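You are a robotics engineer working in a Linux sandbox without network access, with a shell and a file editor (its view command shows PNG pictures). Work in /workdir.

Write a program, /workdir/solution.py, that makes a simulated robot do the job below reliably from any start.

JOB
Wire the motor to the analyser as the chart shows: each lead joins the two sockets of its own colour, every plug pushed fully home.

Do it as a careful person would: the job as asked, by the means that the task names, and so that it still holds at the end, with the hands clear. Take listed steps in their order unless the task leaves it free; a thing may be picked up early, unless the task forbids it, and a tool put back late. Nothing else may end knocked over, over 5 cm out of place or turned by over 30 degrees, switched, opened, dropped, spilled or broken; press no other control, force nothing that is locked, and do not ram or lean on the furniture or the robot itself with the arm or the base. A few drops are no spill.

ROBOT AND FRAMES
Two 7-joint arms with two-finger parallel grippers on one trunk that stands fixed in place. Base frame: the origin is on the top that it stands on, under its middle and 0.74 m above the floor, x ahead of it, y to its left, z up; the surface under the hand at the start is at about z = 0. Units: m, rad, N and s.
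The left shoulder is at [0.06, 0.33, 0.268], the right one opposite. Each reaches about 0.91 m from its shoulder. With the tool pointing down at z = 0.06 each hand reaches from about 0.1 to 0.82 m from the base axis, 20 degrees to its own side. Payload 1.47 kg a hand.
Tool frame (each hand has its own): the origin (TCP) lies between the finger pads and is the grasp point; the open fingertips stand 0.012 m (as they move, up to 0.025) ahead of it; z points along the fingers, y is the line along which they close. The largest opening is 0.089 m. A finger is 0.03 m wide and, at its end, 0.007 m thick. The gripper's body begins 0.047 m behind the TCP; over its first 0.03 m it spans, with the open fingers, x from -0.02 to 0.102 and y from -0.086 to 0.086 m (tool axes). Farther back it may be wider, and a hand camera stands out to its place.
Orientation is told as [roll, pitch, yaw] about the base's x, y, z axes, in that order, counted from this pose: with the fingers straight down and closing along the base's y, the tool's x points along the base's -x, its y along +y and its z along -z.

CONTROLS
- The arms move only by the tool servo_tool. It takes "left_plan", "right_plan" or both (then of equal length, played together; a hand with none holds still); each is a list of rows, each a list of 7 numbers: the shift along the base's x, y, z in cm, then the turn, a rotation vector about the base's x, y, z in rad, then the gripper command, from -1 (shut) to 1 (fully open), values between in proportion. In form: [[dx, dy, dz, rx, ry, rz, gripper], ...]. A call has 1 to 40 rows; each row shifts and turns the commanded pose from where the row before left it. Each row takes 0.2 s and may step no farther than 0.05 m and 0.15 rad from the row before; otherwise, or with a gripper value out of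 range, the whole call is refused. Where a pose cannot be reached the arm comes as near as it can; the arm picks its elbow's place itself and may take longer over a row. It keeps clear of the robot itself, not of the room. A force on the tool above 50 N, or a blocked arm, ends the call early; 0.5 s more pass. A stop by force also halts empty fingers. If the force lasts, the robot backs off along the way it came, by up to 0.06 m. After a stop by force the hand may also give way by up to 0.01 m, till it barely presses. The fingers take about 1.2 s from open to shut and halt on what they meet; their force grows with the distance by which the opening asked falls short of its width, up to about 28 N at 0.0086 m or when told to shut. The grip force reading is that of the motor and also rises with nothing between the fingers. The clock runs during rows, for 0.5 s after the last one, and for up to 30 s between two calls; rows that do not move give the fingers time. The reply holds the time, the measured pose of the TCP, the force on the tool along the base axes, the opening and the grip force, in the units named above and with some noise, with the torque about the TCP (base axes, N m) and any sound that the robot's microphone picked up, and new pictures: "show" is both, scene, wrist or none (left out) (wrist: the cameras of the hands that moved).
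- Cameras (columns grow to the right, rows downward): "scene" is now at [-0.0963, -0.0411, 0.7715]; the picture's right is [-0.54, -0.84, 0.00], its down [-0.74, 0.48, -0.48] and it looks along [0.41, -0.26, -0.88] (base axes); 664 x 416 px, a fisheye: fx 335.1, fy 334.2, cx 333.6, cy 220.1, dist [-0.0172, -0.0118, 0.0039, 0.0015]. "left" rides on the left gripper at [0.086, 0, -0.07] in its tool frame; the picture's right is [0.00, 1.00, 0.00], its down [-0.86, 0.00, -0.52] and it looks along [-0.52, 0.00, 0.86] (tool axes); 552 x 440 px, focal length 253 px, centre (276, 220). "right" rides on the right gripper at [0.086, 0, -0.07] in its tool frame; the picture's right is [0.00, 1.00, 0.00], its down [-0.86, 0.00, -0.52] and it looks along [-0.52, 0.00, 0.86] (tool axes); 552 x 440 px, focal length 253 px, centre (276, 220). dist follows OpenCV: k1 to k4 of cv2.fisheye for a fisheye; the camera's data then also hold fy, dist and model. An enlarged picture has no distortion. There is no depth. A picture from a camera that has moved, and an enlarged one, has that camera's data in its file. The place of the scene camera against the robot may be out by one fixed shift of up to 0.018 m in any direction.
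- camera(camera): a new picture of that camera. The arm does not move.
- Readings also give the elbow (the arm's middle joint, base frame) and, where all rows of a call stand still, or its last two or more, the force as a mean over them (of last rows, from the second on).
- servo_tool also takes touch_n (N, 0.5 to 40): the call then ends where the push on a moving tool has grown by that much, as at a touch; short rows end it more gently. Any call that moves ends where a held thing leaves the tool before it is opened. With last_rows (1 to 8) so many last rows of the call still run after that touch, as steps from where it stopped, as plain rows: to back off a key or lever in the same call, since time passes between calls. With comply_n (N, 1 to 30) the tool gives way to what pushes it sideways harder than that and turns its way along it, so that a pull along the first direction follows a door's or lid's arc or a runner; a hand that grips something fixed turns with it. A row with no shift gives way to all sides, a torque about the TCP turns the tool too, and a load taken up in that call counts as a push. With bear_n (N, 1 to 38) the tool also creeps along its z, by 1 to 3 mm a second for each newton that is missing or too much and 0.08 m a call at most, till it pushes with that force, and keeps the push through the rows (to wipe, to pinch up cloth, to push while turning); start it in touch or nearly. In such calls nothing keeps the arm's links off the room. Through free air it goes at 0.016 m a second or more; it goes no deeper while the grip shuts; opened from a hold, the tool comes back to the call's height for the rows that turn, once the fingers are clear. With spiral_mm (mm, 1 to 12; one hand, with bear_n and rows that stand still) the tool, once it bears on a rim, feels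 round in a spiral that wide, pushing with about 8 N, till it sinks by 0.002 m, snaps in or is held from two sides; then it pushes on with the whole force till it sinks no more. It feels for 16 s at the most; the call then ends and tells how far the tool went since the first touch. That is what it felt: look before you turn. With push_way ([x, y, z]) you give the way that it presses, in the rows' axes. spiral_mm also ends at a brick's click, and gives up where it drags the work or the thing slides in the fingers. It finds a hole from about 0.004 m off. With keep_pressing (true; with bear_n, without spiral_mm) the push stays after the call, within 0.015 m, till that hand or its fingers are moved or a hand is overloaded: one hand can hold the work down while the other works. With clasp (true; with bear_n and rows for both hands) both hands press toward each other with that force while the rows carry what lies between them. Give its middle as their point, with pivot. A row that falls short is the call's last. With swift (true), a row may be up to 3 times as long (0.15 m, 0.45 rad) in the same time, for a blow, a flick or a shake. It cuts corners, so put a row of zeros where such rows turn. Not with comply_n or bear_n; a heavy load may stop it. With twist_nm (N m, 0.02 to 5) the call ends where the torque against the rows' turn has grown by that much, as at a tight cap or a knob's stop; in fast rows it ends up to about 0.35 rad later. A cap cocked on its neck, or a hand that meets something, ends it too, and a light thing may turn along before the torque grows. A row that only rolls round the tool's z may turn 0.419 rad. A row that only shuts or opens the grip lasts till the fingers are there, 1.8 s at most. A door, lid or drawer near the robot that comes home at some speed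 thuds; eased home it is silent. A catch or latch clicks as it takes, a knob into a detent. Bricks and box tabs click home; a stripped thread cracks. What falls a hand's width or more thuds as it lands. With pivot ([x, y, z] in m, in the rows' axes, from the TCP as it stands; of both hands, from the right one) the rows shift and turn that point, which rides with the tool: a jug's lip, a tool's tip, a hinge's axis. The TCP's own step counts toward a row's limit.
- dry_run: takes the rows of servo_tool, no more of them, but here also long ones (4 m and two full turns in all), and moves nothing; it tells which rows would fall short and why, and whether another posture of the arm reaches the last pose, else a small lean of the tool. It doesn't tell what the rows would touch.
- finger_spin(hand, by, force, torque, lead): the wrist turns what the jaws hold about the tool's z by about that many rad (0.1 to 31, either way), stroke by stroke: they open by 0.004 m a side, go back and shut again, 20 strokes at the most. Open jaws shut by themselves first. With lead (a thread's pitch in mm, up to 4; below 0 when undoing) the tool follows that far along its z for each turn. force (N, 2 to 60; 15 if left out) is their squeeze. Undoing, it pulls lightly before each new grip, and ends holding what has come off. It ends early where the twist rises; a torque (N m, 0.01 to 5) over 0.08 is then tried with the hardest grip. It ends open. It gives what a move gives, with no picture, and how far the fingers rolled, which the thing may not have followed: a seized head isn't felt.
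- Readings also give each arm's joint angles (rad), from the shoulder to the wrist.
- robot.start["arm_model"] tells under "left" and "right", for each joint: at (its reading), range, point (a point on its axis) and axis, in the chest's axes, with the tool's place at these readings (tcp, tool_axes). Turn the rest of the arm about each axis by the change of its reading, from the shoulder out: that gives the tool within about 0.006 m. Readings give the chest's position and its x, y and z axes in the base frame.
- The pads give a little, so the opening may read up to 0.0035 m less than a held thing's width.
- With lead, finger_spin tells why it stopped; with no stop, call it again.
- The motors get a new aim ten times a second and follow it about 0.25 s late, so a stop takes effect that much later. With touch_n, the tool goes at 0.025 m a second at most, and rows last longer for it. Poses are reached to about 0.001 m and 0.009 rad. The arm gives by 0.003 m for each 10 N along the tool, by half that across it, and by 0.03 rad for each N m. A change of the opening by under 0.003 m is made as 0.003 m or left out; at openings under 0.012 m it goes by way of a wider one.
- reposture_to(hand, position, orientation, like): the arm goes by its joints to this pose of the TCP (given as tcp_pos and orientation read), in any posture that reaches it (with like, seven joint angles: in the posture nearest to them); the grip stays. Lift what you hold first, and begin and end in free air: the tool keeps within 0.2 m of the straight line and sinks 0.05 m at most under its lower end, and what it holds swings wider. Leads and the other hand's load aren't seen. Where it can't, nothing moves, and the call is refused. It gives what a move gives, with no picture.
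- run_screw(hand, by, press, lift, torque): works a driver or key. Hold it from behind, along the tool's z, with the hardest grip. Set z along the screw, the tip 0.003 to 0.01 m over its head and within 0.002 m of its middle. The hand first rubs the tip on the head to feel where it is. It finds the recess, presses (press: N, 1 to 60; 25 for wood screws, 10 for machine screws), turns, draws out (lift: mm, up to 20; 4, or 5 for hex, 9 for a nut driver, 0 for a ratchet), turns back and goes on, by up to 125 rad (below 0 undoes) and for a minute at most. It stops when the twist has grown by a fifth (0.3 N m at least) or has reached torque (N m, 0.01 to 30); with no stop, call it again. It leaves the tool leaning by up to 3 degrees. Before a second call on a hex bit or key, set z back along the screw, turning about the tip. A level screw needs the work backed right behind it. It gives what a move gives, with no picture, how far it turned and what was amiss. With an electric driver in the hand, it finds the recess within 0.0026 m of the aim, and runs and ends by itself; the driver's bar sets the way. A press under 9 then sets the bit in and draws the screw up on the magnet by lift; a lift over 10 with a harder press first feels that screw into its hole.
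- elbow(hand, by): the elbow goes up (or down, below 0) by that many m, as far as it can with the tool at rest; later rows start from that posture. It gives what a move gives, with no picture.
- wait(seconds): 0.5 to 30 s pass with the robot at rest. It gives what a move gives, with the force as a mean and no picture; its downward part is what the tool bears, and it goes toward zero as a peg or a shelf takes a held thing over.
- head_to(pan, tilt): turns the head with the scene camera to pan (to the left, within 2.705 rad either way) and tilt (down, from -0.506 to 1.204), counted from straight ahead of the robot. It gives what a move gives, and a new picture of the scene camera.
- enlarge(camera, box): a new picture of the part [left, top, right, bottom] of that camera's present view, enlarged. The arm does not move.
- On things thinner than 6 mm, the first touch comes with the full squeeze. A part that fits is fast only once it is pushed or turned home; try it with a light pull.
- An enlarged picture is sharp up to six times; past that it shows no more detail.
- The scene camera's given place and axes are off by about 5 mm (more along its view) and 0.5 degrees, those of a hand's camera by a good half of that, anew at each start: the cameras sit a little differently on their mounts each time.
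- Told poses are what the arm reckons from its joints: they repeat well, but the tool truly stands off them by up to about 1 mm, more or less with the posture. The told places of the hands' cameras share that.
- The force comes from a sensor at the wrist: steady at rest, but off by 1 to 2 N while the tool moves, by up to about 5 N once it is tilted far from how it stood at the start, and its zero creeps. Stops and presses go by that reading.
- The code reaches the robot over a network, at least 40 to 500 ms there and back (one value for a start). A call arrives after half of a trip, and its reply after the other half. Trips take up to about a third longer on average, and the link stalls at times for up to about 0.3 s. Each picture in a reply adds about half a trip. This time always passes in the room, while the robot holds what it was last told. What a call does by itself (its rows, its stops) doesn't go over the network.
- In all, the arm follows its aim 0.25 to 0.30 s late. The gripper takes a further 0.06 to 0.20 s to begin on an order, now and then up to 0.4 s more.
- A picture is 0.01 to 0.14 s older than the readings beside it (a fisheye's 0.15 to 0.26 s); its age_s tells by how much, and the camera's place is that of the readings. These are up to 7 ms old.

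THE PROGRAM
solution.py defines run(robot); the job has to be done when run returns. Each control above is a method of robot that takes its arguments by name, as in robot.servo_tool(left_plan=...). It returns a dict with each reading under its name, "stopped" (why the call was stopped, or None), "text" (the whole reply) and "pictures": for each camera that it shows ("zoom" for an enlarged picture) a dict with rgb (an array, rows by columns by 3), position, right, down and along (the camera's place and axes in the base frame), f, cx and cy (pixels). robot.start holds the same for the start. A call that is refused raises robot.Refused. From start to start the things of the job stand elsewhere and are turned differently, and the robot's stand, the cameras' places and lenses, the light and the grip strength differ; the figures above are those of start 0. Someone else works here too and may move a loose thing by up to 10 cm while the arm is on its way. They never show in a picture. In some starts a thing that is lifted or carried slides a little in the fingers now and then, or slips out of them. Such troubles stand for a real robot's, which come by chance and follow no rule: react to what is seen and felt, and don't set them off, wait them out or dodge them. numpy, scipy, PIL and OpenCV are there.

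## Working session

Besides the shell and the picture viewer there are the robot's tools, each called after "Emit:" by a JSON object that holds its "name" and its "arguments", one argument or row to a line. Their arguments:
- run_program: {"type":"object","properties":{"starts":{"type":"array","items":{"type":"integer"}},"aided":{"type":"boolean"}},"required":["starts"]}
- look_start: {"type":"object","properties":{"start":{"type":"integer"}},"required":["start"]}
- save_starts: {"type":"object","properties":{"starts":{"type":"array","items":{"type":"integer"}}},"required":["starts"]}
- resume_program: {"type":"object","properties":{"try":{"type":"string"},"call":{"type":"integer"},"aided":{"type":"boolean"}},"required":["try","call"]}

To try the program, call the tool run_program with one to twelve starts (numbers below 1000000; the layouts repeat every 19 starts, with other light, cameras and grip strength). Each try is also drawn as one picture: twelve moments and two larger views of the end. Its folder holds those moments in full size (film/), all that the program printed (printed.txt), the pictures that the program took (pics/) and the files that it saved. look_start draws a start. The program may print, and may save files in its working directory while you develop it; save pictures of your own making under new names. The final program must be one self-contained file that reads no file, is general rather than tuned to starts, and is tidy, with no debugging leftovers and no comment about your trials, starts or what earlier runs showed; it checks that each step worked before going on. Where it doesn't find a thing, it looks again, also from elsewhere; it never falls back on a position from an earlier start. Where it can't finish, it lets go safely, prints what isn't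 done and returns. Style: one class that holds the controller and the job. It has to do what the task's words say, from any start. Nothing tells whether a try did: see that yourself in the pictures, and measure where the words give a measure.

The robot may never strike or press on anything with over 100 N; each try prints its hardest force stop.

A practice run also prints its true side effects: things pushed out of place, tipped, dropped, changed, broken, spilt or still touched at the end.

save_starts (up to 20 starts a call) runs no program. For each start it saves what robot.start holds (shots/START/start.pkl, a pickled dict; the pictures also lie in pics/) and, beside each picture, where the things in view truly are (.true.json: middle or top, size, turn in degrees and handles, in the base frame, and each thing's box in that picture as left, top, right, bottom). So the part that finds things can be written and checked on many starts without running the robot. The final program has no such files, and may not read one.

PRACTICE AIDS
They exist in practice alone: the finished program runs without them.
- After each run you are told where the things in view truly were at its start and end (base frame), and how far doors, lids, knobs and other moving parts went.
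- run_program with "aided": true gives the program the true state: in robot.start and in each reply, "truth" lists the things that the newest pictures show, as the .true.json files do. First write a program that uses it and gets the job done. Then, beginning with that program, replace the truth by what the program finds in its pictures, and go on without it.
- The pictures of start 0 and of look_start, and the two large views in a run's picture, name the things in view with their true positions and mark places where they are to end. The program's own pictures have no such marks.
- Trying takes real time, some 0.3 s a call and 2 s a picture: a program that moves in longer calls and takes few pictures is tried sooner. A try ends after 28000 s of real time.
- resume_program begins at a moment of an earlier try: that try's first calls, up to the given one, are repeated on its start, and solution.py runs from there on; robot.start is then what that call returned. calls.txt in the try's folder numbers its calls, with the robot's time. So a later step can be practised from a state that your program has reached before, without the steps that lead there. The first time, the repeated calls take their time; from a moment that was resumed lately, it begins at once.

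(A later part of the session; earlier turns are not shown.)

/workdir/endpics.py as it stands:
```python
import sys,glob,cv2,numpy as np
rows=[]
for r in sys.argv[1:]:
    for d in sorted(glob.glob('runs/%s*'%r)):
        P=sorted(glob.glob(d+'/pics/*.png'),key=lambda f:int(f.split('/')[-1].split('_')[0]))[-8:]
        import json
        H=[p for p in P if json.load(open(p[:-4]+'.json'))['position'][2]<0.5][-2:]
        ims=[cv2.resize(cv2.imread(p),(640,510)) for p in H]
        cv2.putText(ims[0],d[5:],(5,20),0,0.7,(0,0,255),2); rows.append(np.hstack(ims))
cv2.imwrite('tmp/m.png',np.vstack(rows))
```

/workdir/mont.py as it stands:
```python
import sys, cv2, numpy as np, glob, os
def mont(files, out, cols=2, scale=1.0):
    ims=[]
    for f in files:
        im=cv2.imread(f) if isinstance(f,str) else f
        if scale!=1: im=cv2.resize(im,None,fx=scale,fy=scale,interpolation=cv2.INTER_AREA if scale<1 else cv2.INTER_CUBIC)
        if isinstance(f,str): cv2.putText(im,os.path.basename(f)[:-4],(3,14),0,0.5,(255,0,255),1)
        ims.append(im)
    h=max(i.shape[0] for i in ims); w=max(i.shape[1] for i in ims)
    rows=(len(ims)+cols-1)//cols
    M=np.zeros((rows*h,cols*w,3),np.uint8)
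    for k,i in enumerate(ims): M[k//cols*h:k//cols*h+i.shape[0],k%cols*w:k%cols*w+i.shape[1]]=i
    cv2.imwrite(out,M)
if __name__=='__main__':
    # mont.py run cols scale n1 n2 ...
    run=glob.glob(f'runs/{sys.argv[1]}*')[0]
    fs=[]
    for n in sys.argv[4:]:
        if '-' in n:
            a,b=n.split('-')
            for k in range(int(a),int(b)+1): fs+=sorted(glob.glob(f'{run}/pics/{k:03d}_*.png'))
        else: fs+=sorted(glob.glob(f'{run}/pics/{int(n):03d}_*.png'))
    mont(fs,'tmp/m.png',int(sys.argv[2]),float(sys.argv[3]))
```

```bash
cd /workdir/dev; cat parts/50_find.py parts/55_plan.py
```

```text
    # ------------------------------------------------------------------ finding plugs

    def known_things(self):
        """The corners of what may look like a plug from above: the post, the chart, the rig's parts, plugs in place."""
        origin, axes = self.rig
        boxes = self.room[:len(POST_BOXES)] + self.room[-1:] + [box(*RIG_BOXES[-1], *self.rig)] + self.standing_plugs()
        return [box_corners(*b) for b in boxes] + [origin + corners @ axes.T for corners, _ in rig_parts()]

    def paint_map(self, view, lead, middle, known):
        """A picture of the lead's paint, of pin metal and of thick spots of the paint, without what is known."""
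        if view["camera"] in HANDS:
            known = known + [view["tcp"] + hull @ view["mount"].T for hull in finger_hulls(view["width"])]
        own = paint(view["image"], lead)
        metal = paint(view["image"], "silver" if lead == "black" else "gold") * (1 - own * (lead == "black"))
        for corners in known:
            if ((corners - view["position"]) @ view["axes"][:, 2] > 0.01).all():
                cv2.fillConvexPoly(own, cv2.convexHull(project(view, corners).clip(-2e4, 2e4).astype(np.int32)), 0)
        pixel = np.linalg.norm(middle - view["position"]) / view["f"]
        near, wide = (cv2.GaussianBlur(own, (0, 0), blur / pixel) for blur in (0.0035, 0.012))
        return view, cv2.GaussianBlur(np.dstack([own, metal, near - 0.7 * wide]), (0, 0), 0.0005 / pixel)

    def guesses(self, views, lead, middle, half, heights, tilts, known):
        """Rough poses of plugs round a point, best first. Spots on the rig, whose foot is dark, are tried last."""
        maps = [self.paint_map(view, lead, middle, known) for view in views]
        plan = level_grid(middle * (1, 1, 0), half, 0.003)
        grid = np.stack([plan + z * UP for z in heights])
        thick = np.min([np.nan_to_num(sample(view, grid, colours)[..., 2]) for view, colours in maps], 0)
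        cells = np.argwhere(thick > 0.3)
        spots = grid[tuple(cells.T)]
        rank = thick[tuple(cells.T)] + (box_gap(spots, self.obstacles()) > 0.004)
        ways = np.array([(np.cos(yaw) * np.cos(tilt), np.sin(yaw) * np.cos(tilt), -np.sin(tilt))
                         for yaw in np.arange(0, 2 * np.pi, 0.17) for tilt in tilts])
        free = (1, 1, len(heights) > 1)
        found = []
        while len(spots) and len(found) < 16:
            spot = spots[rank.argmax()]
            others = np.linalg.norm(spots - spot, axis=1) > 0.014
            spots, rank = spots[others], rank[others]
            first = ways[likeness(maps, lead, np.tile(spot, (len(ways), 1)), ways).argmax()]
            for way in (first, first * (-1, -1, 1)):
                place = spot
                for wobble in (1, 0.5, 0.25):
                    places = place + np.r_[[(0, 0, 0)], self.random.normal(0, 0.004 * wobble, (150, 3))] * free
                    tried = unit(way + np.r_[[(0, 0, 0)], self.random.normal(0, 0.25 * wobble, (150, 3))] * free)
                    score = likeness(maps, lead, places, tried)
                    place, way = places[score.argmax()], tried[score.argmax()]
                found.append((score.max(), (place + 0.012 * way, plug_axes(way))))
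        return [pose for score, pose in sorted(found, key=lambda f: -f[0]) if score > 0.55]

    def measure(self, views, lead, pose, lying=False, reaches=NEAR):
        """Fits a plug to the edges in views; older views may be off a little. Gives its pose and the share seen."""
        parts = plug_parts(lead)

        def place(x):
            p, R = nudged(pose, x)
            return (np.r_[p[:2], rest_height(parts, R) + x[6]] if lying else p), R

        def arrange(x):
            p, R = place(x)
            return [(view, parts, (p + shift, R)) for view, shift in zip(views, np.r_[0, 0, 0, x[7:]].reshape(-1, 3))]

        spread = [0.01, 0.01, 0.01, 0.2, 0.2, 0.25 if lead == "black" else 0.1, 0.0003]
        for view in views[1:]:
            spread += [0.001 if view["camera"] in HANDS else 0.003] * 3
        x, shares = fit(arrange, spread, reaches)
        return place(x), shares

    def loose_plugs(self, views, lead, middle, half, most=2):
        """The loose plugs of a lead round a point as (share of the outline seen, pose), best first."""
        found = []
        searches = [(views[:1], [0.0065], (0, 0.33)),
                    (views[:2], np.arange(0.007, 0.15, 0.004), np.arange(-0.6, 1.3, 0.3))]
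        for used, heights, tilts in searches[:len(views)]:
            for p, R in self.guesses(used, lead, middle, half, heights, tilts, self.known_things())[:2 * most + 2]:
                if any(share > 0.6 and np.linalg.norm(p - pose[0]) < 0.026 for share, pose in found):
                    continue
                for roll in (0, np.pi / 2) if lead == "black" else (0,):
                    pose, shares = self.measure(used, lead, (p, R @ about(2, roll)), len(used) == 1)
                    found.append((np.mean(shares), pose))
                    if found[-1][0] > 0.6:
                        break
            if sum(share > 0.6 for share, _ in found) >= most:
                break
        return distinct(sorted((f for f in found if f[0] > 0.3), key=lambda f: -f[0]), lambda f: f[1])[:most]

    def spot(self, views, lead, guess):
        """The pose of a plug that was seen near a guess, from a close view and an older one; or None."""
        pose, shares = self.measure(views, lead, guess)
        if shares[0] < 0.5 or min(shares) < 0.3:
            found = [pose for _, pose in self.loose_plugs(views, lead, guess[0], (0.06, 0.06))]
            if not found:
                return None
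            pose = min(found, key=lambda pose: np.linalg.norm(pose[0] - guess[0]))
        return self.measure(views, lead, pose, True)[0] if is_lying(lead, pose) else pose

    def hanging_plug(self, hand, lead, swing):
        """The pose of the plug at the catching place once it hangs still, or None.

        Two of the views have the table behind it, the third is level.
        """
        (p, R), tool = catching_way((CATCH_PLACE, pin_down(swing)))
        stands = [(p + 0.15 * UP + aside * R[:, 1], R) for aside in (0.045, -0.045)] + [(p, R)]
        heights = CATCH_PLACE[2] + np.arange(-0.08, 0.08, 0.004)
        for seconds, least in ((10, 0.3), (20, 0.3), (30, 0.0)):
            self.get_ready(hand, lead, [*stands, tool])
            self.now = self.robot.wait(seconds=seconds)
            views = []
            for stand in stands:
                self.glide(hand, stand)
                views.append(self.zoom(hand, CATCH_PLACE, 0.25))
            guesses = self.guesses(views[:2], lead, CATCH_PLACE, (0.09, 0.09), heights, (0.7, 1.1, 1.5), [])
            found = [self.measure(views, lead, (place, axes @ about(2, roll))) for place, axes in guesses[:2]
                     for roll in (np.arange(4) * np.pi / 4 if lead == "black" else (0,))]
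            if found:
                pose, shares = self.measure(views, lead, max(found, key=lambda f: sum(f[1]))[0], reaches=ROUGH)
                if min(shares) >= least and np.median(shares) > 0.3 and sum(shares) > 0.9 and pose[1][2, 2] < -0.1:
                    return pose
        return None

    def close_views(self, target, size, count):
        """Up to `count` views of a place, each from another side."""
        views = []
        for hand in nearest_hands(target):
            for yaw in np.pi * np.array([1, 0.5, -0.5, 0.75, -0.75, 0]):
                if len(views) < count and self.look_from(hand, target, yaw):
                    views.append(self.zoom(hand, target, size))
            self.park(hand)
        return views

    def search_for(self, lead):
        """Looks for a lead's plugs with the hands' cameras, all round the rig."""
        for offset in np.roll(HIDING_PLACES, self.setbacks[lead], 0):
            target = self.rig[0] + self.rig[1] @ offset
            views = self.close_views(target, 0.35, 2)
            found = self.loose_plugs(views, lead, target, (0.16, 0.16)) if views else []
            if any(share > 0.45 for share, _ in found):
                self.loose[lead] = [(pose, views[0]) for share, pose in found if share > 0.45]
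                return

    def is_covered(self, lead):
        """Whether the overview shows a lead in pieces, as when another one lies on it."""
        if len(self.loose[lead]) < 2:
            return True
        view = self.loose[lead][0][1]
        pieces = cv2.connectedComponents(np.uint8(paint(view["image"], lead) > 0.3))[1]
        bodies = project(view, np.array([p - 0.005 * R[:, 2] for (p, R), _ in self.loose[lead]]))
        columns, rows = bodies.astype(int).clip(0, np.array(pieces.shape[::-1]) - 1).T
        first, second = pieces[rows, columns]
        return first != second or first == 0

    # ------------------------------------------------------------------ planning

    def finger_room(self, tool, opening, boxes):
        """Room between the fingers at a pose and the table or boxes."""
        local = np.vstack([(FINGER_BALLS[:, :3] + (0, opening / 2, 0)) * (1, side, 1) for side in (-1, 1)])
        centres = tool[0] + local @ tool[1].T
        return (np.minimum(box_gap(centres, boxes), centres[:, 2]) - np.tile(FINGER_BALLS[:, 3], 2)).min()

    def bulk_room(self, p, R):
        """Room between the gripper's body and wrist and the things that stand round the rig."""
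        return (box_gap(p[..., None, :] + BULK[:, :3] @ R.T, self.room) - BULK[:, 3]).min(-1)

    def tool_for(self, plug, held):
        """The tool's pose that holds a plug in a pose. Where the hand would lie too near the chart, the plug leans."""
        leans = np.arange(0, max(pitch_of(held[1]) - SLANT, 0.01), 0.02)
        tools = [pitched(joined(plug, inverse(held)), lean, plug[0]) for lean in leans]
        return next((tool for tool in tools if self.bulk_room(*tool) > 0.005), tools[-1])

    def top_grip(self, plug, manner):
        """The tool's pose for taking a loose plug from above in a manner, as deep as there is room; or None."""
        turn, lean, opening = manner
        R = tool_axes(heading(plug[1][:, 2]) + turn, lean)
        ends = PAD_CORNERS @ R.T
        p = plug[0] - 0.013 * plug[1][:, 2] - ends.mean(0) + np.ptp(ends[:, 2]) / 4 * UP
        tools = [(p + height * UP, R) for height in np.arange(-0.005, 0.0045, 0.0005)]
        return next((tool for tool in tools if self.finger_room(tool, opening, self.obstacles()) > 0.001), None)

    def tries_at(self, lead, plug):
        """The manners in which a plug has been tried where it lies now."""
        return [manner for name, manner, p in self.tried if name == lead and np.linalg.norm(p - plug[0]) < 0.02]

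    def pick_options(self, lead):
        """The grips on a lead's loose plugs: the least tried first, then those that are handy and clear of others."""
        options = []
        for plug, view in self.loose[lead]:
            partners = [pose for pose, _ in self.loose[lead] if pose is not plug]
            neighbours = [box((-0.007, -0.0085, -0.03), (0.007, 0.0085, 0.01), *pose)
                          for plugs in self.loose.values() for pose, _ in plugs if pose is not plug]
            tries = self.tries_at(lead, plug)
            for manner in product((np.pi, 0), (0, 0.35, -0.35, 0.7, -0.7), (0.032, 0.023)):
                tool = self.top_grip(plug, manner)
                if tool and manner not in tries:
                    crowding = max(0.003 - self.finger_room(raised(tool, 0.003), manner[2], neighbours), 0)
                    cost = len(tries) + 100 * crowding + 0.3 * abs(manner[1]) - 10 * manner[2] + 20 * tool[0][2]
                    options += [(cost - 0.6 * is_handy(hand, plug, partners), hand, plug, view, manner, tool)
                                for hand in nearest_hands(plug[0])]
        return [option[1:] for option in sorted(options, key=lambda option: option[0])]

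    def pick_plans(self, lead):
        """Plans that bring a hand over a loose plug, down to it and up again with the whole lead."""
        for hand, plug, view, manner, tool in self.pick_options(lead):
            postures = self.postures(hand, *tool, step=0.12)
            room = np.minimum(self.clearance(hand, postures), self.deftness(hand, postures))
            postures, room = postures[room > 0], room[room > 0]
            starts, down = self.trace(hand, postures, [tool, above(tool, CORD_HEIGHT + 0.04)])
            up = self.trace(hand, starts, [above(tool, CORD_HEIGHT + 0.04), self.lifted(hand, tool)])[1]
            room = np.min([room, down, up, self.free_air(hand, starts)], 0)
            best = self.easiest(hand, starts, room)
            if best is not None:
                homely = np.abs(starts[best] - PARKED)[:4].max() < 1.6 and self.deftness(hand, starts[best]) > AMPLE
                yield SimpleNamespace(plug=plug, view=view, manner=manner, hand=hand, start=starts[best],
                                      room=room[best] * (1 if homely else 0.2))

    def lifted(self, hand, tool):
        """A pose over a grip from which the whole lead hangs, drawn a little toward easy reach."""
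        easy = np.array([0.33, 0.25 * SIDE[hand], 0])
        return above((0.75 * tool[0] + 0.25 * easy, tool[1]), LIFTED)

    def seats(self, hand, socket):
        """Poses that a plug may have in a socket, with the gripper behind the row."""
        p, R = self.socket_pose(socket)
        swings = (0,) if socket[0] == "black" else (0, 0.3, -0.3, 0.6, -0.6)
        return [(p, R @ pin_down(SIDE[hand] * swing)) for swing in swings]

    def lane(self, tool, length=0.12):
        """Poses that lead from a socket backward and up. Coming in by them, the hand pushes arched cords aside."""
        over = raised(tool, 0.03)
        p, R = pitched(over, 0.5, over[0] + 0.03 * over[1][:, 2])
        places = p + np.arange(0.03, length + 0.005, 0.01)[:, None] * unit(tool[1][:, 0] * (1, 1, 0))
        entry = places[max((self.bulk_room(places, R) > 0.015).sum() - 1, 0)], R
        return [over, entry, raised(entry, 0.09)]

    def ways_in(self, hand, postures, start, held, socket):
        """Plans that go from postures at a pose to a socket, with the room that each posture leaves.

        A lead's second plug comes by a short lane, so that its cord is not dragged behind the row.
        """
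        length = 0.12 if len(self.open_sockets(socket[0])) > 1 else 0.04
        for seat in self.seats(hand, socket):
            end = self.tool_for(seat, held)
            over, entry, _ = self.lane(end, length)
            way = [above(entry, np.clip(start[0][2], WAITING, CROSSING)), entry, over]
            seated, rooms = self.trace(hand, postures, [start, *way, end], alone=True)
            rooms = np.minimum(rooms, self.deftness(hand, seated))
            if self.finger_room(end, 0.015, self.standing_plugs()) > -0.001:
                yield SimpleNamespace(seat=seat, way=way, rooms=rooms, room=rooms.max(initial=-1))

    def get_ready(self, hand, lead, *ways):
        """Takes a hand to the start of the first way that it can go, and on to a lead's socket. Gives that way."""
        for least, way in product((0, -0.007), ways):
            postures = self.postures(hand, *way[0], step=0.1)
            ends, rooms = self.trace(hand, postures, way)
            rooms = np.min([rooms, self.free_air(hand, postures), self.deftness(hand, postures)], 0)
            if lead and (rooms > least).any():
                plan = best_of(self.ways_in(hand, ends, way[-1], good_hold(), (lead, BLOCK[hand])))
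                rooms = np.minimum(rooms, plan.rooms if plan else -1)
            best = self.easiest(hand, postures, rooms, least)
            if best is not None:
                self.travel(hand, postures[best])
                return way
        raise RuntimeError("the %s hand has no posture for its next moves" % hand)

    def holding_axes(self, hand, swing, lean):
        """The tool's axes with its body swung and leaning to the hand's own side, and the held cord leaving inward."""
        flipped = pitch_of(self.grips[hand].held[1]) < 0
        return tool_axes(np.pi + SIDE[hand] * swing, -lean) @ about(2, np.pi * flipped)

    def holding_pose(self, hand, turn=0.0):
        """The pose from which a held lead hangs with its free plug at the catching place, turned so far."""
        R = about(0, -0.34 * SIDE[hand]) @ self.holding_axes(hand, np.pi / 2 + turn, 0)
        return CATCH_PLACE - free_end((np.zeros(3), R), self.grips[hand].held), R

    def turning(self, hand, start, end, dip=0.07):
        """The poses from one turn to another. They dip, since a plug that hangs still may not follow a small move."""
        turns = np.linspace(start, end, 1 + int(np.ceil(abs(end - start) / 0.3)))
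        return [raised(self.holding_pose(hand, turn), -dip) for turn in turns] + [self.holding_pose(hand, end)]

    def turning_range(self, hand, start):
        """The least and the greatest turn that a holding hand can make with ease."""
        free = [start]
        for end in (-4.8, -4.3, -3.8, -3.2, -2.6, -2.0, -1.4, -0.8, 0.2, 0.4, 0.6, 0.8, 1.2):
            way = [self.pose(hand), *self.turning(hand, start, end)]
            q, room = self.trace(hand, self.joints(hand), way, alone=True)
            free += [end] * bool(min(room, self.deftness(hand, q)) > 0)
        return min(free), max(free)

    def giving_pose(self, hand):
        """The pose in which a hand lets go of its end of a lead, when the other one holds it up."""
        return CATCH_PLACE + (0.05, 0.13 * SIDE[hand], 0.17), self.holding_axes(hand, np.pi / 2, 0.5)

    def waiting_pose(self, hand, socket):
        """Where a hand holds its plug while the other one works at a socket."""
        p, R = self.socket_pose(socket)
        return above((p + R @ (0.07, 0.17 * SIDE[hand], 0), R @ tool_axes(np.pi + SIDE[hand] * 1.3, -0.5)), WAITING)
```

```bash
cd /workdir; ls . dev | head -120; find . -name 'mont.py' -o -name 'endpics.py' | head
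```

```text
.:
__pycache__
build.sh
ca.py
cords.py
creep.py
depth.py
depth2.py
dev
e1.py
endpics.py
fk.sh
fl.py
gaps.py
hist.py
homes.py
insp.py
insp2.py
jt.py
l.sh
last.sh
lg.sh
mon.sh
mont.py
ov.py
pics
reach.py
rigs.py
runs
sc.py
shots
show.py
slides.py
slides2.py
snaps.py
solution.py
st1.py
start0
t1.py
t2.py
tmp
tw.py
tw2.py

dev:
__pycache__
data.py
devrun.py
ed.py
exp.py
exp1.py
fake.py
final_a.py
final_b.py
final_c.py
final_d.py
hp.py
job.py
kin.py
kin0.py
lib0.py
lib1.py
off.py
parts
parts_bak066
parts_bak_final_a
parts_bak_final_b
parts_bak_final_c
stub.py
vis0.py
./endpics.py
./mont.py
```

```bash
cd /workdir; python3 mont.py 077_start1083 5 0.5 886 908 918 943 966 978 998 1027 1031 1033 1034 1053 1057 1059 1060 1063 1067 1069 1070 1092; ls tmp/m.png
```

```text
tmp/m.png
```

View /workdir/tmp/m.png

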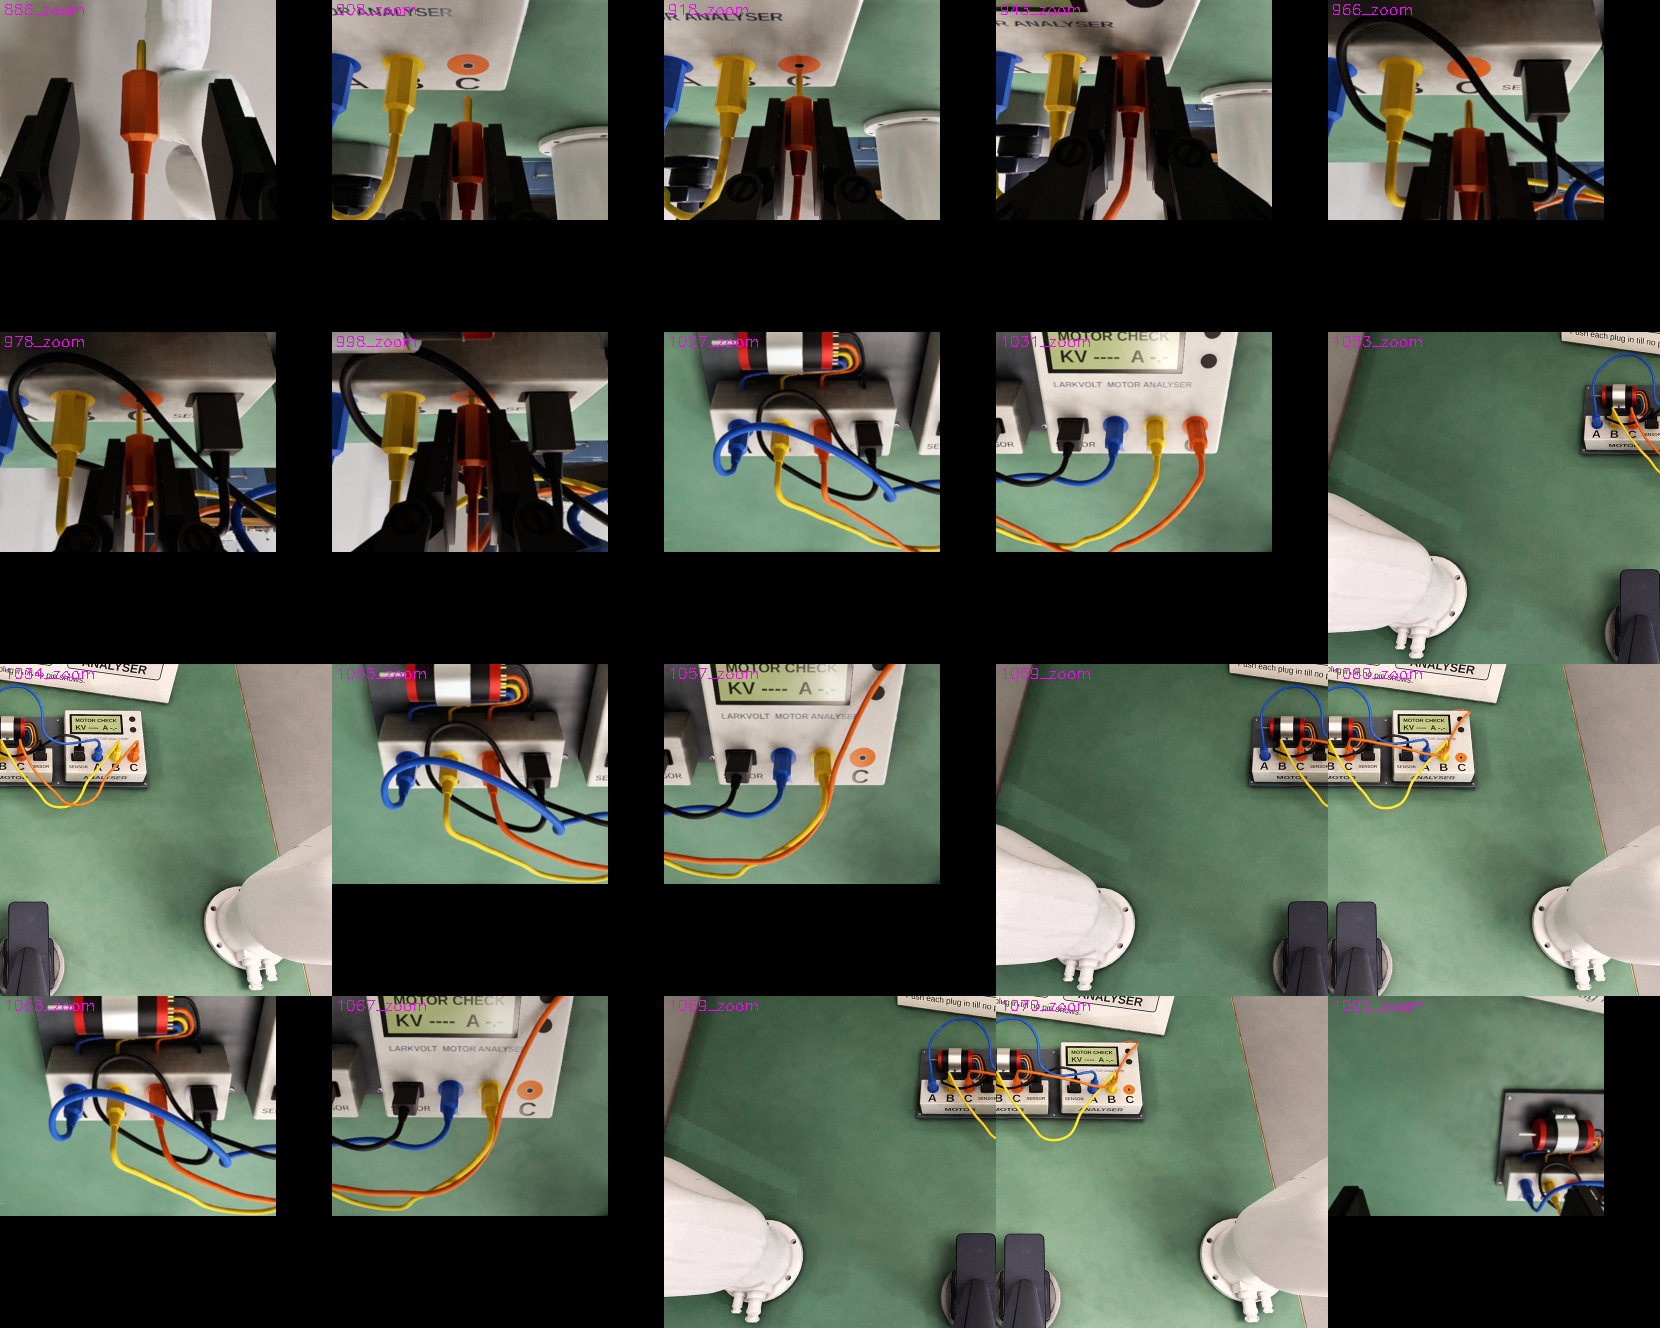

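```bash
cd /workdir; ls runs/077_start1076/pics | grep png | sed 's/_.*//' | sort -n | awk '$1>850' | head -60 | tr '\n' ' '; echo; cat dev/parts/16_plugs.py; cat insp2.py; cat dev/data.py
```

```text
852 863 883 919 928 948 980 984 986 987 1005 1007 1010 1015 1038 1060 1079 1127 1151 1170 1200 1204 1206 1207 1224 1226 1229 1234 1257 1280 1299 1335 1359 1381 1420 1424 1426 1427 1451 1456 1458 1459 1462 1466 1468 1469 1472 1476 1478 1479 1482 1486 1488 1489 1492 1496 1498 1499 1501 1508 

def plug_axes(direction, roll=0.0):
    """Axes of a plug whose pin points that way: x upward, y level but for the roll."""
    across = unit(np.cross(direction, UP + 1e-6))
    return np.column_stack([np.cross(across, direction), across, direction]) @ about(2, roll)


def pin_down(swing):
    """Axes of an upright plug whose x, the side of the hand that holds it, is swung from straight ahead."""
    return about(2, swing) @ np.diag([1, -1, -1])


def good_hold():
    """A plug's pose in the tool's axes, in the grip for putting it in."""
    return inverse((GRIP_PLACE, about(1, -SLANT)))


def free_end(tool, held):
    """About where the free plug of a lead hangs: the cord leaves the held one backward and arches down."""
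    p, R = joined(tool, held)
    outward = unit(-R[:, 2] * (1, 1, 0))
    return p + 0.06 * outward - (0.335 + 0.06 * R[2, 2]) * UP


def faced(plug, swing):
    """An upright plug turned about its pin till its x is swung so far from straight ahead."""
    p, R = plug
    across = unit(np.cross(R[:, 2], pin_down(swing)[:, 0]))
    return p, np.column_stack([np.cross(across, R[:, 2]), across, R[:, 2]])


def catching_way(plug, most=0.5):
    """The tool's poses before and at a hanging plug. The hand follows the plug's lean only so far."""
    p, R = plug
    lean, roll = np.arcsin(R[2, :2])
    axes = R @ about(1, -beyond(lean, (-most, 0.1))) @ about(0, beyond(roll, (-most - 0.25, most + 0.25)))
    place, tool = joined((p + 0.016 * (axes - R)[:, 2], axes), inverse(good_hold()))
    return [(place + 0.1 * axes[:, 0], tool), (place, tool)]


def facings(hand, lead, plug):
    """The swings from which a hanging plug can be gripped, and what its lean counts against each.

    A pin that leans toward the hand counts most, because its cord then bends into the hand's way.
    """
    swings = np.arange(-0.5, 3.5, 0.15)
    if lead == "black":
        swings = SIDE[hand] * heading(plug[1][:, 1]) % np.pi + np.pi * np.arange(-2.5, 1)
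    leans = np.array([faced(plug, SIDE[hand] * swing)[1][2, 0] for swing in swings])
    return swings, 7 * np.maximum(leans - 0.07, 0) + 3 * np.maximum(-0.38 - leans, 0)


def awkwardness(swings):
    """What counts against catching with these swings."""
    outside = np.abs(beyond(swings, CATCH_SWINGS))
    return outside + 10 * np.maximum(outside - 0.25, 0)


def twist_between(tool, plug):
    """The turn about a flat plug's pin that brings a tool's pads square to its narrow sides."""
    x, y, _ = tool[1][:, 1] @ plug[1]
    return np.arctan(x / y) * plug[1][:, 2]


def pitch_of(axes):
    """The angle between the fingers and the pin of a plug whose axes are given in the tool's."""
    return np.arctan2(axes[0, 2], axes[2, 2])


def seen_slide(view, lead, plug):
    """How far ahead of a pose's shoulder a plug's body is seen to end, and how clearly."""
    along = np.arange(-0.018, 0.0191, 0.0005)
    spots = np.array([[(0.0055, y, z) for z in along] for y in np.linspace(-0.005, 0.005, 11)])
    colours = np.nan_to_num(sample(view, plug[0] + spots @ plug[1].T), nan=1.0)
    bright = colours.max(-1) + 0.02
    if lead == "black":
        body = (paint(colours, lead) * ramp(bright / np.median(bright[:, :20]), 2.6, 1.6)).mean(0)
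    else:
        body = paint(colours / (bright + 0.05)[..., None], SHADED[lead]).mean(0)
    end = 5 + np.cumsum(body - 0.58)[4:-8].argmax()
    return along[end] - 0.00025, body[:end][-16:].mean() - body[end:end + 8].mean()


def is_shown(view, lead, plug):
    """Whether a view has a lead's paint where the body of a plug would be."""
    spots = np.array([(0, y, -z) for y in np.linspace(-0.004, 0.004, 5) for z in np.linspace(0.012, 0.024, 7)])
    colours = sample(view, plug[0] + spots @ plug[1].T)
    if lead != "black":
        colours = colours / (colours.max(-1, keepdims=True) + 0.07)
    return paint(colours, SHADED[lead]).mean() > 0.3


def is_handy(hand, plug, others):
    """Whether a lying lead bends from a plug to the side from which a hand brings it to the rig without a twist."""
    return all(np.cross(plug[1][:, 2], p - plug[0])[2] * SIDE[hand] < 0 for p, _ in others)


def rest_height(parts, axes):
    return -min((corners @ axes[2]).min() for corners, _ in parts)


def is_lying(lead, plug):
    return plug[0][2] - rest_height(plug_parts(lead), plug[1]) < 0.007


def distinct(finds, pose_of=lambda find: find):
    """The finds without those that repeat the plug of an earlier one."""
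    bodies = [p - 0.012 * R[:, 2] for p, R in map(pose_of, finds)]
    return [find for k, find in enumerate(finds) if all(np.linalg.norm(bodies[k] - b) > 0.011 for b in bodies[:k])]


def finger_hulls(width):
    """Convex parts of the gripper that its own camera sees, in tool axes."""
    hulls = [[(x, y, z) for x in (-0.04, 0.036) for y in (-0.06, 0.06) for z in (-0.06, -0.04)]]
    for side in (-1, 1):
        inner = width / 2 - 0.001
        finger = [(inner, -0.02), (inner, 0.026), (inner + 0.01, 0.026), (inner + 0.017, 0.02), (inner + 0.02, -0.03)]
        links = [(inner, -0.012), (inner + 0.02, -0.012), (0.088, -0.05), (0.01, -0.05)]
        hulls += [[(x, side * y, z) for x in (-0.017, 0.017) for y, z in part] for part in (finger, links)]
    return [np.array(hull) for hull in hulls]


def box_corners(centre, axes, half):
    return centre + np.array([(x, y, z) for x in (-1, 1) for y in (-1, 1) for z in (-1, 1)]) * half @ axes.T


def likeness(maps, lead, middles, directions):
    """How well plugs with these body middles and pin directions agree with the paint maps of views."""
    half = 0.0085 if lead == "black" else 0.0065
    pin = 0.004 if lead == "black" else 0.0
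    inside = [(s, t * half) for s in (-0.009, -0.003, 0.003, 0.009) for t in (-0.65, 0, 0.65)]
    inside += [(-0.015, -0.002), (-0.015, 0.002), (-0.019, 0), (-0.023, 0), (-0.028, 0)]
    outside = [(s, t * (half + 0.003)) for s in (-0.009, 0, 0.009) for t in (-1, 1)]
    outside += [(s, t) for s in (-0.019, 0.017, 0.021) for t in (-0.006, 0.006)] + [(0.031, 0), (0.035, 0)]
    metal = [(s, t * pin) for s in (0.016, 0.019) for t in (-1, 1)]
    s, t = np.array(inside + outside + metal).T
    a, b = len(inside), len(inside) + len(outside)
    score = 0
    for view, colours in maps:
        side = unit(np.cross(directions, middles - view["position"]))
        points = middles[:, None] + s[:, None] * directions[:, None] + t[:, None] * side[:, None]
        seen = np.nan_to_num(sample(view, points, colours))
        score = score + seen[:, :a, 0].mean(1) - seen[:, a:b, 0].mean(1) + 0.25 * seen[:, b:, 1].mean(1)
    return score / len(maps)

import sys,re; sys.path.insert(0,'/workdir/dev')
from data import *
R=pickle.load(open('tmp/insp.pkl','rb')); out={}; last=None
for run,n,s,isin,rig,y in R:
    if last!=(run,n): v=V(run,n); last=(run,n)
    p=rig[0]+rig[1]@(ROW,y,FACE); lead=s[0]
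    pts=p+np.array([(0,a,z) for a in np.linspace(-0.004,0.004,5) for z in np.linspace(0.012,0.024,7)])@rig[1].T
    col=sample(v,pts); b=col.max(-1,keepdims=True)
    c=paint(col,'black').mean() if lead=='black' else paint(col/(b+0.07),SHADED[lead]).mean()
    hole = socket_marks(y, lead == "black")[1]
    _, (share,) = fit(lambda x: [(v, [hole], nudged(rig, np.r_[x, 0, 0, 0]))], [0.001] * 3, NEAR[2:])
    out.setdefault((lead,isin),[]).append((round(float(c),2),round(float(share),2),run[9:],n))
for k,L in sorted(out.items()):
    L.sort(reverse=not k[1]); print(k,len(L),L[:4],'hole',np.percentile([l[1] for l in L],[0,10,50,90,100]).round(2))
import sys,pickle,json,time,types,glob,os; sys.path[:0]=['/workdir/dev','/workdir']
from job import *
import job
from mont import mont
np.set_printoptions(precision=4,suppress=True,linewidth=200)
def W(s=0): return Wiring(types.SimpleNamespace(Refused=KeyError,start=pickle.load(open(f'/workdir/shots/{s%19}/start.pkl','rb'))))
def truth(s): return json.load(open(f'/workdir/shots/{s%19}/pics/000_scene.true.json'))['things']
def load(f,cam='scene'):
    p=json.load(open(f[:-4]+'.json')); p={k:(np.array(v) if isinstance(v,list) else v) for k,v in p.items()}
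    p['rgb']=cv2.imread(f)[...,::-1].copy()
    v=dict(p,camera=cam,axes=np.column_stack([p['right'],p['down'],p['along']]),image=np.float32(p['rgb'])/255,mount=np.eye(3))
    if cam!='scene':
        c,s=np.cos(0.5435),np.sin(0.5435)
        v['mount']=v['axes']@np.array([[0,1,0],[-c,0,-s],[-s,0,c]]); v['tcp']=v['position']-v['mount']@CAMERA_PLACE; v['width']=0.03
    return v
def thaw(v): return dict(v,image=levelled(v['rgb']))
def draw(view,items,scale=1,crop=None,reach=None):
    im=cv2.resize(view['rgb'][...,::-1],None,fx=scale,fy=scale,interpolation=cv2.INTER_CUBIC); allp=[]
    for parts,pose in items:
        pts,n,k=outline(view,parts,pose); uv=project(view,pts@pose[1].T+pose[0])*scale; allp.append(uv)
        for u in uv:
            if np.abs(u).max()<1e4: cv2.circle(im,(int(u[0]),int(u[1])),1,(255,0,255),-1)
        if reach:
            _,_,f,st,_=edges(view,parts,pose,reach)
            for u,a in zip(f*scale,st):
                if a>0.3: cv2.circle(im,(int(u[0]),int(u[1])),1,(255,255,0),-1)
    if crop:
        c=np.vstack(allp).mean(0); im=cv2.getRectSubPix(im,(crop,crop),(float(c[0]),float(c[1])))
    return im
def why(w,hand,q,floor=0.0):
    "name of the tightest constraint for one posture"
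    b=w.balls(hand,q); mv=BALL_LINK>=2; c=b[mv]; r=(BALL_RADIUS+BALL_MARGIN)[mv]; L=BALL_LINK[mv]; out={}
    names=['post']*3+['wall']*(len(w.room)-4)+['chart']+['rig']*3+['plug']*18
    for n,bx in zip(names,w.obstacles()):
        g=box_gap(c,[bx])-r; out['%s%d'%(n,L[g.argmin()])]=min(g.min(),out.get('%s%d'%(n,L[g.argmin()]),1))
    o=HANDS[hand=='left']; ob=w.balls(o,w.joints(o)); out['arm']=(np.linalg.norm(c[:,None]-ob,axis=-1)-BALL_RADIUS-0.02-r[:,None]).min()
    g=c[:,2]-r; out['table%d'%L[g.argmin()]]=g.min()
    i,j=SELF_PAIRS; out['self']=(np.linalg.norm(b[i]-b[j],axis=-1)-BALL_RADIUS[i]-BALL_RADIUS[j]-0.01).min()
    lo,hi=w.limits[hand].T; e=np.minimum(q-lo,hi-q); out['q%d'%(e.argmin()+1)]=0.15*(e.min()-0.04)
    k=min(out,key=out.get); return k,out[k]
def whyway(w,hand,q,poses):
    worst=(why(w,hand,q),0); S=steps(poses,0.035,0.2)
    for n,(p,R) in enumerate(S):
        a=w.follow(hand,q,p,R); c=why(w,hand,a); sm=0.2*(0.55-np.abs(a-q).max()); q=a
        if sm<c[1]: c=('jump',sm)
        if c[1]<worst[0][1]: worst=(c,(n+1)/len(S))
        if c[1]<-0.03: break
    return '%s:%.0f@%.1f'%(worst[0][0],worst[0][1]*1000,worst[1])
def rundir(run): return sorted(glob.glob('/workdir/runs/%s*'%run))[0]
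def picfile(run,n):
    d=rundir(run); calls=[int(l.split()[0]) for l in open(d+'/calls.txt') if l.split()[3] in('head_to','camera','enlarge')]
    fs=[f for f in sorted(glob.glob(d+'/pics/*.png'),key=lambda f:int(os.path.basename(f).split('_')[0])) if '/000_' not in f]
    return dict(zip(calls[::-1],fs[::-1]))[n]
def V(run,n):
    v=pickle.load(open('%s/v%04d.pkl'%(rundir(run),n),'rb')); v['rgb']=cv2.imread(picfile(run,n))[...,::-1].copy(); return thaw(v)
def S(run,n):
    st,now=pickle.load(open('%s/s%04d.pkl'%(rundir(run),n),'rb')); w=Wiring.__new__(Wiring); w.__dict__.update(st); w.now=now; w.bench=None; return w
def SN(run,n):
    "state of the last dump with the joints of call n"
    d=rundir(run); w=S(run,max(s for s in (int(f[-8:-4]) for f in glob.glob(d+'/s*.pkl')) if s<=n)); w.now=dict(w.now)
    j=[json.loads(l.split(' ',2)[2]) for l in open(d+'/joints.txt') if int(l.split()[0])<=n][-1]
    for k,h in enumerate(HANDS):
        q=np.array(j[4*k]); p,R=w.forward(h,q); w.now[h+'_joint angles']=q; w.now[h+'_tcp_pos']=j[4*k+1]; w.now[h+'_orientation']=Rotation.from_matrix(R@TOOL_DOWN).as_euler('xyz'); w.now[h+'_width']=j[4*k+3]
    return w
```

```bash
cd /workdir; python3 mont.py 077_start1076 4 0.7 1335 1359 1381 1420 1424 1451 1456 1462; cat dev/parts/14_vision.py; cat dev/parts/10_geometry.py | head -5; grep -n "def socket_marks" -A14 dev/job.py; cat insp.py
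```

```text
def ramp(value, start, end):
    return np.clip((value - start) / (end - start), 0, 1)


def paint(colours, name):
    """How surely colours (red, green, blue from 0 to 1) are of a paint; 0 where nothing is seen."""
    flat = np.nan_to_num(colours, nan=1.0).astype(np.float32).reshape(-1, 1, 3)
    hue, saturation, value = cv2.cvtColor(flat, cv2.COLOR_RGB2HSV).reshape(-1, 3).T.reshape((3,) + colours.shape[:-1])

    def hued(name):
        a, b, c, d = HUES[name]
        return ramp((hue - a) % 360, 0, b - a) * ramp((hue - a) % 360, d - a, c - a)

    green = hued("green") * ramp(saturation, 0.08, 0.2) * ramp(saturation * value, 0.02, 0.05)
    vivid = ramp(saturation, 0.3, 0.5) * ramp(saturation * value, 0.1, 0.2)
    if name == "green":
        return green
    if name == "black":
        return ramp(value, 0.5, 0.33) * (1 - green) * (1 - vivid)
    if name == "silver":
        return ramp(value, 0.08, 0.2) * (1 - green) * (1 - vivid)
    if name == "white":
        return ramp(value, 0.4, 0.6) * ramp(saturation, 0.3, 0.18)
    if name == "vivid":
        return vivid * (1 - green)
    if name == "gold":
        return hued(name) * ramp(saturation, 0.1, 0.3)
    return hued(name) * vivid


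def levelled(rgb):
    """A picture's colours as if it were exposed for the green table."""
    image = np.float32(rgb) / 255
    coarse = image[::6, ::6]
    table = coarse[paint(coarse, "green") > 0.8][:, 1]
    return image * float(np.clip(0.45 / np.median(table), 0.5, 1.6)) if len(table) > 100 else image


def circle(corners):
    angles = (np.arange(corners) + 0.5) * 2 * np.pi / corners
    return np.column_stack([np.cos(angles), np.sin(angles)])


def oblong(half_x, half_y, rounding):
    return np.sign(circle(12)) * (half_x - rounding, half_y - rounding) + rounding * circle(12)


def solid(*sections):
    """The corners of a convex part from its cross-sections, each a z and an outline."""
    return np.array([(x, y, z) for z, outline in sections for x, y in outline])


def plug_parts(lead):
    """A plug's body, boot and pin from the middle of its shoulder, z along the pin and y across its wider side."""
    boot = solid((-0.0342, 0.00285 * circle(12)), (-0.024, 0.0043 * circle(12))), lead
    if lead == "black":
        body, end = oblong(0.006, 0.0085, 0.0012), oblong(0.0051, 0.0076, 0.0006)
        tongue = oblong(0.00225, 0.006, 0.0003)
        return [(solid((-0.024, end), (-0.023, body), (-0.001, body), (0, end)), lead), boot,
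                (solid((0, tongue), (0.0075, tongue), (0.009, tongue * (0.6, 0.9))), "silver")]
    body, pin = 0.00704 * circle(8), 0.0018 * circle(12)
    return [(solid((-0.0242, 0.74 * body), (-0.022, body), (-0.0012, body), (0, 0.9 * body)), lead), boot,
            (solid((0, pin), (0.0118, pin), (0.0137, 0.68 * pin)), "gold")]


def telling_parts(lead):
    """Two sets of parts that show where a held plug is. A black plug's rear face gleams and is left out."""
    (body, _), (boot, _), pin = plug_parts(lead)
    if lead != "black":
        return [(body, SHADED[lead]), (boot, SHADED[lead]), pin], [pin]
    front = np.maximum(body, (-1, -1, -0.014)), lead
    return [front, pin], [front]


def socket_marks(y, flat):
    """The rim and the hole of the socket at a place along the row."""
    rim = oblong(0.008, 0.0118, 0.002) if flat else 0.0098 * circle(24)
    hole = oblong(0.0026, 0.0066, 0.0002) if flat else 0.0023 * circle(12)
    return (solid((FACE, rim + (ROW, y))), "black" if flat else "ring"), (solid((FACE, hole + (ROW, y))), "hole")


def rig_parts():
    """The marks on the rig's white faces: sockets, keys and display."""
    sockets = [socket_marks(y, False)[0] for places in ROUND_SOCKETS.values() for y in places]
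    sockets += [socket_marks(y, True)[0] for y in FLAT_SOCKETS.values()]
    keys = [0.005 * circle(16) + (x, -0.128) for x in (0.0195, 0.0415)]
    display = oblong(0.0205, 0.046, 0.0001) + (0.031, -0.066)
    return sockets + [(solid((FACE, mark)), "black") for mark in (*keys, display)]


def outline(view, parts, pose):
    """Points on a thing's outline in a view: their places on the thing, outward normals and parts' numbers."""
    p, R = pose
    pixel = np.linalg.norm(p - view["position"]) / view["f"]
    hulls = []
    for corners, _ in parts:
        uv = project(view, corners @ R.T + p).clip(-1e4, 1e4).astype(np.float32)
        order = cv2.convexHull(uv, returnPoints=False)[:, 0]
        way = np.roll(uv[order], -1, 0) - uv[order]
        hulls.append((corners[order], uv[order], np.linalg.norm(way, axis=1), unit(way)[:, ::-1] * (1, -1)))
    found = []
    for k, (corners, uv, length, normal) in enumerate(hulls):
        ends = np.cumsum(length)
        at = np.arange(0.5, ends[-1], max(0.001 / pixel, 1.5))
        side = np.searchsorted(ends, at)
        back = ((ends[side] - at) / np.maximum(length[side], 1e-9))[:, None]
        after = (side + 1) % len(uv)
        spots = uv[after] + back * (uv[side] - uv[after])
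        clear = np.ones(len(at), bool)
        for _, other, _, outward in hulls[:k] + hulls[k + 1:]:
            clear &= (spots @ outward.T - (other * outward).sum(1)).max(1) > 0.0004 / pixel
        points = corners[after] + back * (corners[side] - corners[after])
        found.append((points[clear], normal[side][clear], np.full(clear.sum(), k)))
    return [np.concatenate(column) for column in zip(*found)]


def is_edge(inner, outer, name):
    """How well the colours on both sides fit the edge of a paint. A socket's ring may be pale with glare."""
    if name == "ring":
        tint = np.linalg.norm(unit(inner + 0.05) - unit(outer + 0.05), axis=-1)
        return ramp(tint, 0.03, 0.09) * (1 - paint(outer, "vivid"))
    darker = ramp(outer.sum(-1) / (inner.sum(-1) + 0.03), 1.2, 1.8)
    if name == "hole":
        return darker
    differs = 1 - (0.6 if name in ("gold", "silver") else 0.95) * paint(outer, name)
    return paint(inner, name) * np.maximum(differs, darker * (name == "black"))


def edges(view, parts, pose, reach):
    """Looks across a thing's outline for its true edge. Gives points, normals, the edge's pixels and its strength."""
    points, normals, part = outline(view, parts, pose)
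    placed = points @ pose[1].T + pose[0]
    uv = project(view, placed)
    seen = ((uv > 3) & (uv < np.array(view["image"].shape[1::-1]) - 3)).all(1)
    points, normals, part, uv = points[seen], normals[seen], part[seen], uv[seen]
    if not seen.any():
        return points, normals, uv, np.zeros(0), 1.0
    pixel = np.linalg.norm(placed[seen] - view["position"], axis=1).mean() / view["f"]
    step = max(reach / pixel / 10, 0.5)
    span, half = max(int(reach / pixel / step), 3), int(np.clip(np.ceil(1.5 / step), 2, 3))
    across = np.arange(-span - half, span + half + 1) * step
    grid = (uv[:, None, None] - 0.5 + across[:, None, None] * normals[:, None, None]
            + max(step, 0.7) * np.array([[-1], [0], [1]]) * (normals[:, ::-1] * (1, -1))[:, None, None])
    profile = cv2.remap(view["image"], grid.astype(np.float32).reshape(len(uv), -1, 2), None, cv2.INTER_LINEAR,
                        borderMode=cv2.BORDER_REPLICATE).reshape(len(uv), -1, 3, 3).mean(2)
    window = np.lib.stride_tricks.sliding_window_view(profile, half, axis=1).mean(-1)
    inner, outer = window[:, :-half - 1], window[:, half + 1:]
    change = np.linalg.norm(inner - outer, axis=-1) / np.clip((inner + outer).mean(-1) + 0.2, 0, 1)
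    gate = np.zeros_like(change)
    for name in {name for _, name in parts}:
        mine = np.isin(part, [k for k, (_, other) in enumerate(parts) if other == name])
        if mine.any():
            gate[mine] = is_edge(inner[mine], outer[mine], name)
    near = cv2.dilate(gate, np.ones((1, 3)))
    peak = change >= cv2.dilate(change, np.ones((1, 3)))
    strength = near * peak * ramp(change, 0.02, 0.2)
    rows = np.arange(len(uv))
    best = (strength * np.exp(-0.5 * np.linspace(-1, 1, 2 * span + 1) ** 2))[:, 1:-1].argmax(1) + 1
    before, top, after = (change[rows, best + k] for k in (-1, 0, 1))
    offset = best - span + np.clip(0.5 * (before - after) / np.minimum(before - 2 * top + after, -1e-6), -0.5, 0.5)
    return points, normals, uv + step * offset[:, None] * normals, strength[rows, best], pixel


def fit(arrange, spread, reaches=NEAR):
    """Moves models onto the edges in pictures.

    arrange(x) lists (view, parts, pose) for the parameters x, which are near zero within `spread`.
    Gives x and, for each entry of the list, the share of its outline that was found in place.
    """
    spread = np.asarray(spread, float)
    x = np.zeros(len(spread))
    for reach in reaches:
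        matches = [edges(*entry, reach) for entry in arrange(x)]

        def misses(x):
            return np.concatenate([
                ((project(view, points @ R.T + p) - found) * normals).sum(1) * pixel
                for (view, _, (p, R)), (points, normals, found, _, pixel) in zip(arrange(x), matches)])

        miss = misses(x)
        slope = np.column_stack([(misses(x + 1e-3 * nudge) - miss) / 1e-3 for nudge in np.diag(spread)])
        strength = np.concatenate([m[3] for m in matches])
        noise = np.concatenate([np.full(len(m[3]), 0.00015 + 0.3 * m[4]) for m in matches])
        change = np.zeros(len(x))
        scale = np.maximum(0.25 * reach, noise)
        for _ in range(8):
            weight = 0.15 * strength / (scale * noise) / (1 + ((miss + slope @ change) / scale) ** 2)
            change = -np.linalg.solve(slope.T * weight @ slope + np.eye(len(x)), slope.T @ (weight * miss) + x / spread)
        x = x + change * spread
    good = strength * np.exp(-0.5 * ((miss + slope @ change) / (1.3 * noise)) ** 2)
    shares = np.split(good, np.cumsum([len(m[3]) for m in matches])[:-1])
    return x, [share.sum() / max(len(share), 40) for share in shares]


def nudged(pose, x):
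    """A pose shifted by x[:3] and turned by x[3:6], both along its own axes."""
    return pose[0] + pose[1] @ x[:3], pose[1] @ turned(x[3:6])


def stencil(res, *patches):
    """A pattern from patches (x from, x to, y from, y to, value); later ones cover earlier ones."""
    reach = np.abs(np.array(patches)[:, :4]).reshape(-1, 2, 2).max((0, 2))
    x, y = np.meshgrid(*(np.arange(-n, n + 1) * res for n in np.ceil(reach / res)), indexing="ij")
    pattern = np.zeros(x.shape, np.float32)
    for x0, x1, y0, y1, value in patches:
        pattern[(x >= x0) & (x <= x1) & (y >= y0) & (y <= y1)] = value
    return np.where(pattern > 0, pattern / pattern[pattern > 0].sum(), pattern / -pattern[pattern < 0].sum())


def level_grid(middle, half, res):
    x, y = np.meshgrid(*(np.arange(-h, h, res) for h in half), indexing="ij")
    return np.stack([x, y, 0 * x], -1) + middle


def search(plan, pattern, yaws):
    """For each cell of a plan, the best score of a pattern turned about its middle, and the yaw of that."""
    size = int(np.hypot(*pattern.shape)) // 2 * 2 + 1
    scores = []
    for yaw in yaws:
        warp = cv2.getRotationMatrix2D((np.array(pattern.shape[::-1]) - 1) / 2, np.degrees(yaw), 1)
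        warp[:, 2] += (size - np.array(pattern.shape[::-1])) / 2
        kernel = cv2.warpAffine(pattern, warp, (size, size))
        scores.append(cv2.filter2D(plan.astype(np.float32), -1, kernel, borderType=cv2.BORDER_CONSTANT))
    return np.max(scores, 0), np.asarray(yaws)[np.argmax(scores, 0)]


def unit(v):
    v = np.asarray(v, float)
    return v / np.maximum(np.linalg.norm(v, axis=-1, keepdims=True), 1e-12)

363:def socket_marks(y, flat):
364-    """The rim and the hole of the socket at a place along the row."""
365-    rim = oblong(0.008, 0.0118, 0.002) if flat else 0.0098 * circle(24)
366-    hole = oblong(0.0026, 0.0066, 0.0002) if flat else 0.0023 * circle(12)
367-    return (solid((FACE, rim + (ROW, y))), "black" if flat else "ring"), (solid((FACE, hole + (ROW, y))), "hole")
368-
369-
370-def rig_parts():
371-    """The marks on the rig's white faces: sockets, keys and display."""
372-    sockets = [socket_marks(y, False)[0] for places in ROUND_SOCKETS.values() for y in places]
373-    sockets += [socket_marks(y, True)[0] for y in FLAT_SOCKETS.values()]
374-    keys = [0.005 * circle(16) + (x, -0.128) for x in (0.0195, 0.0415)]
375-    display = oblong(0.0205, 0.046, 0.0001) + (0.031, -0.066)
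376-    return sockets + [(solid((FACE, mark)), "black") for mark in (*keys, display)]
377-
import sys,re; sys.path.insert(0,'/workdir/dev')
from data import *
from multiprocessing import Pool
def one(d):
    out=[]; run=os.path.basename(d)
    N=[int(x.split()[0]) for x in open(d+'/calls.txt') if x.split()[3]=='enlarge']; ins=set()
    for l in open(d+'/log.txt'):
        a=l.split()
        if len(a)<3: continue
        if a[2]=='IN': ins.add(eval(l[l.index('('):l.index(')')+1]))
        if a[2]=='GAPS':
            m=int(a[0][1:]); n=max(k for k in N if k<=m); w=S(run,max(s for s in (int(f[-8:-4]) for f in glob.glob(d+'/s*.pkl')) if s<=m)); v=V(run,n)
            rig,share=w.fit_rig([v],w.rig,ROUGH[2:])
            for lead in LEADS:
                s=(lead,BLOCK[a[3]]); out.append((run,n,s,s in ins,rig,w.sockets[s]))
    return out
R=sum(Pool(8).map(one,sorted(glob.glob('runs/058*'))),[]); pickle.dump(R,open('tmp/insp.pkl','wb')); print(len(R))
```

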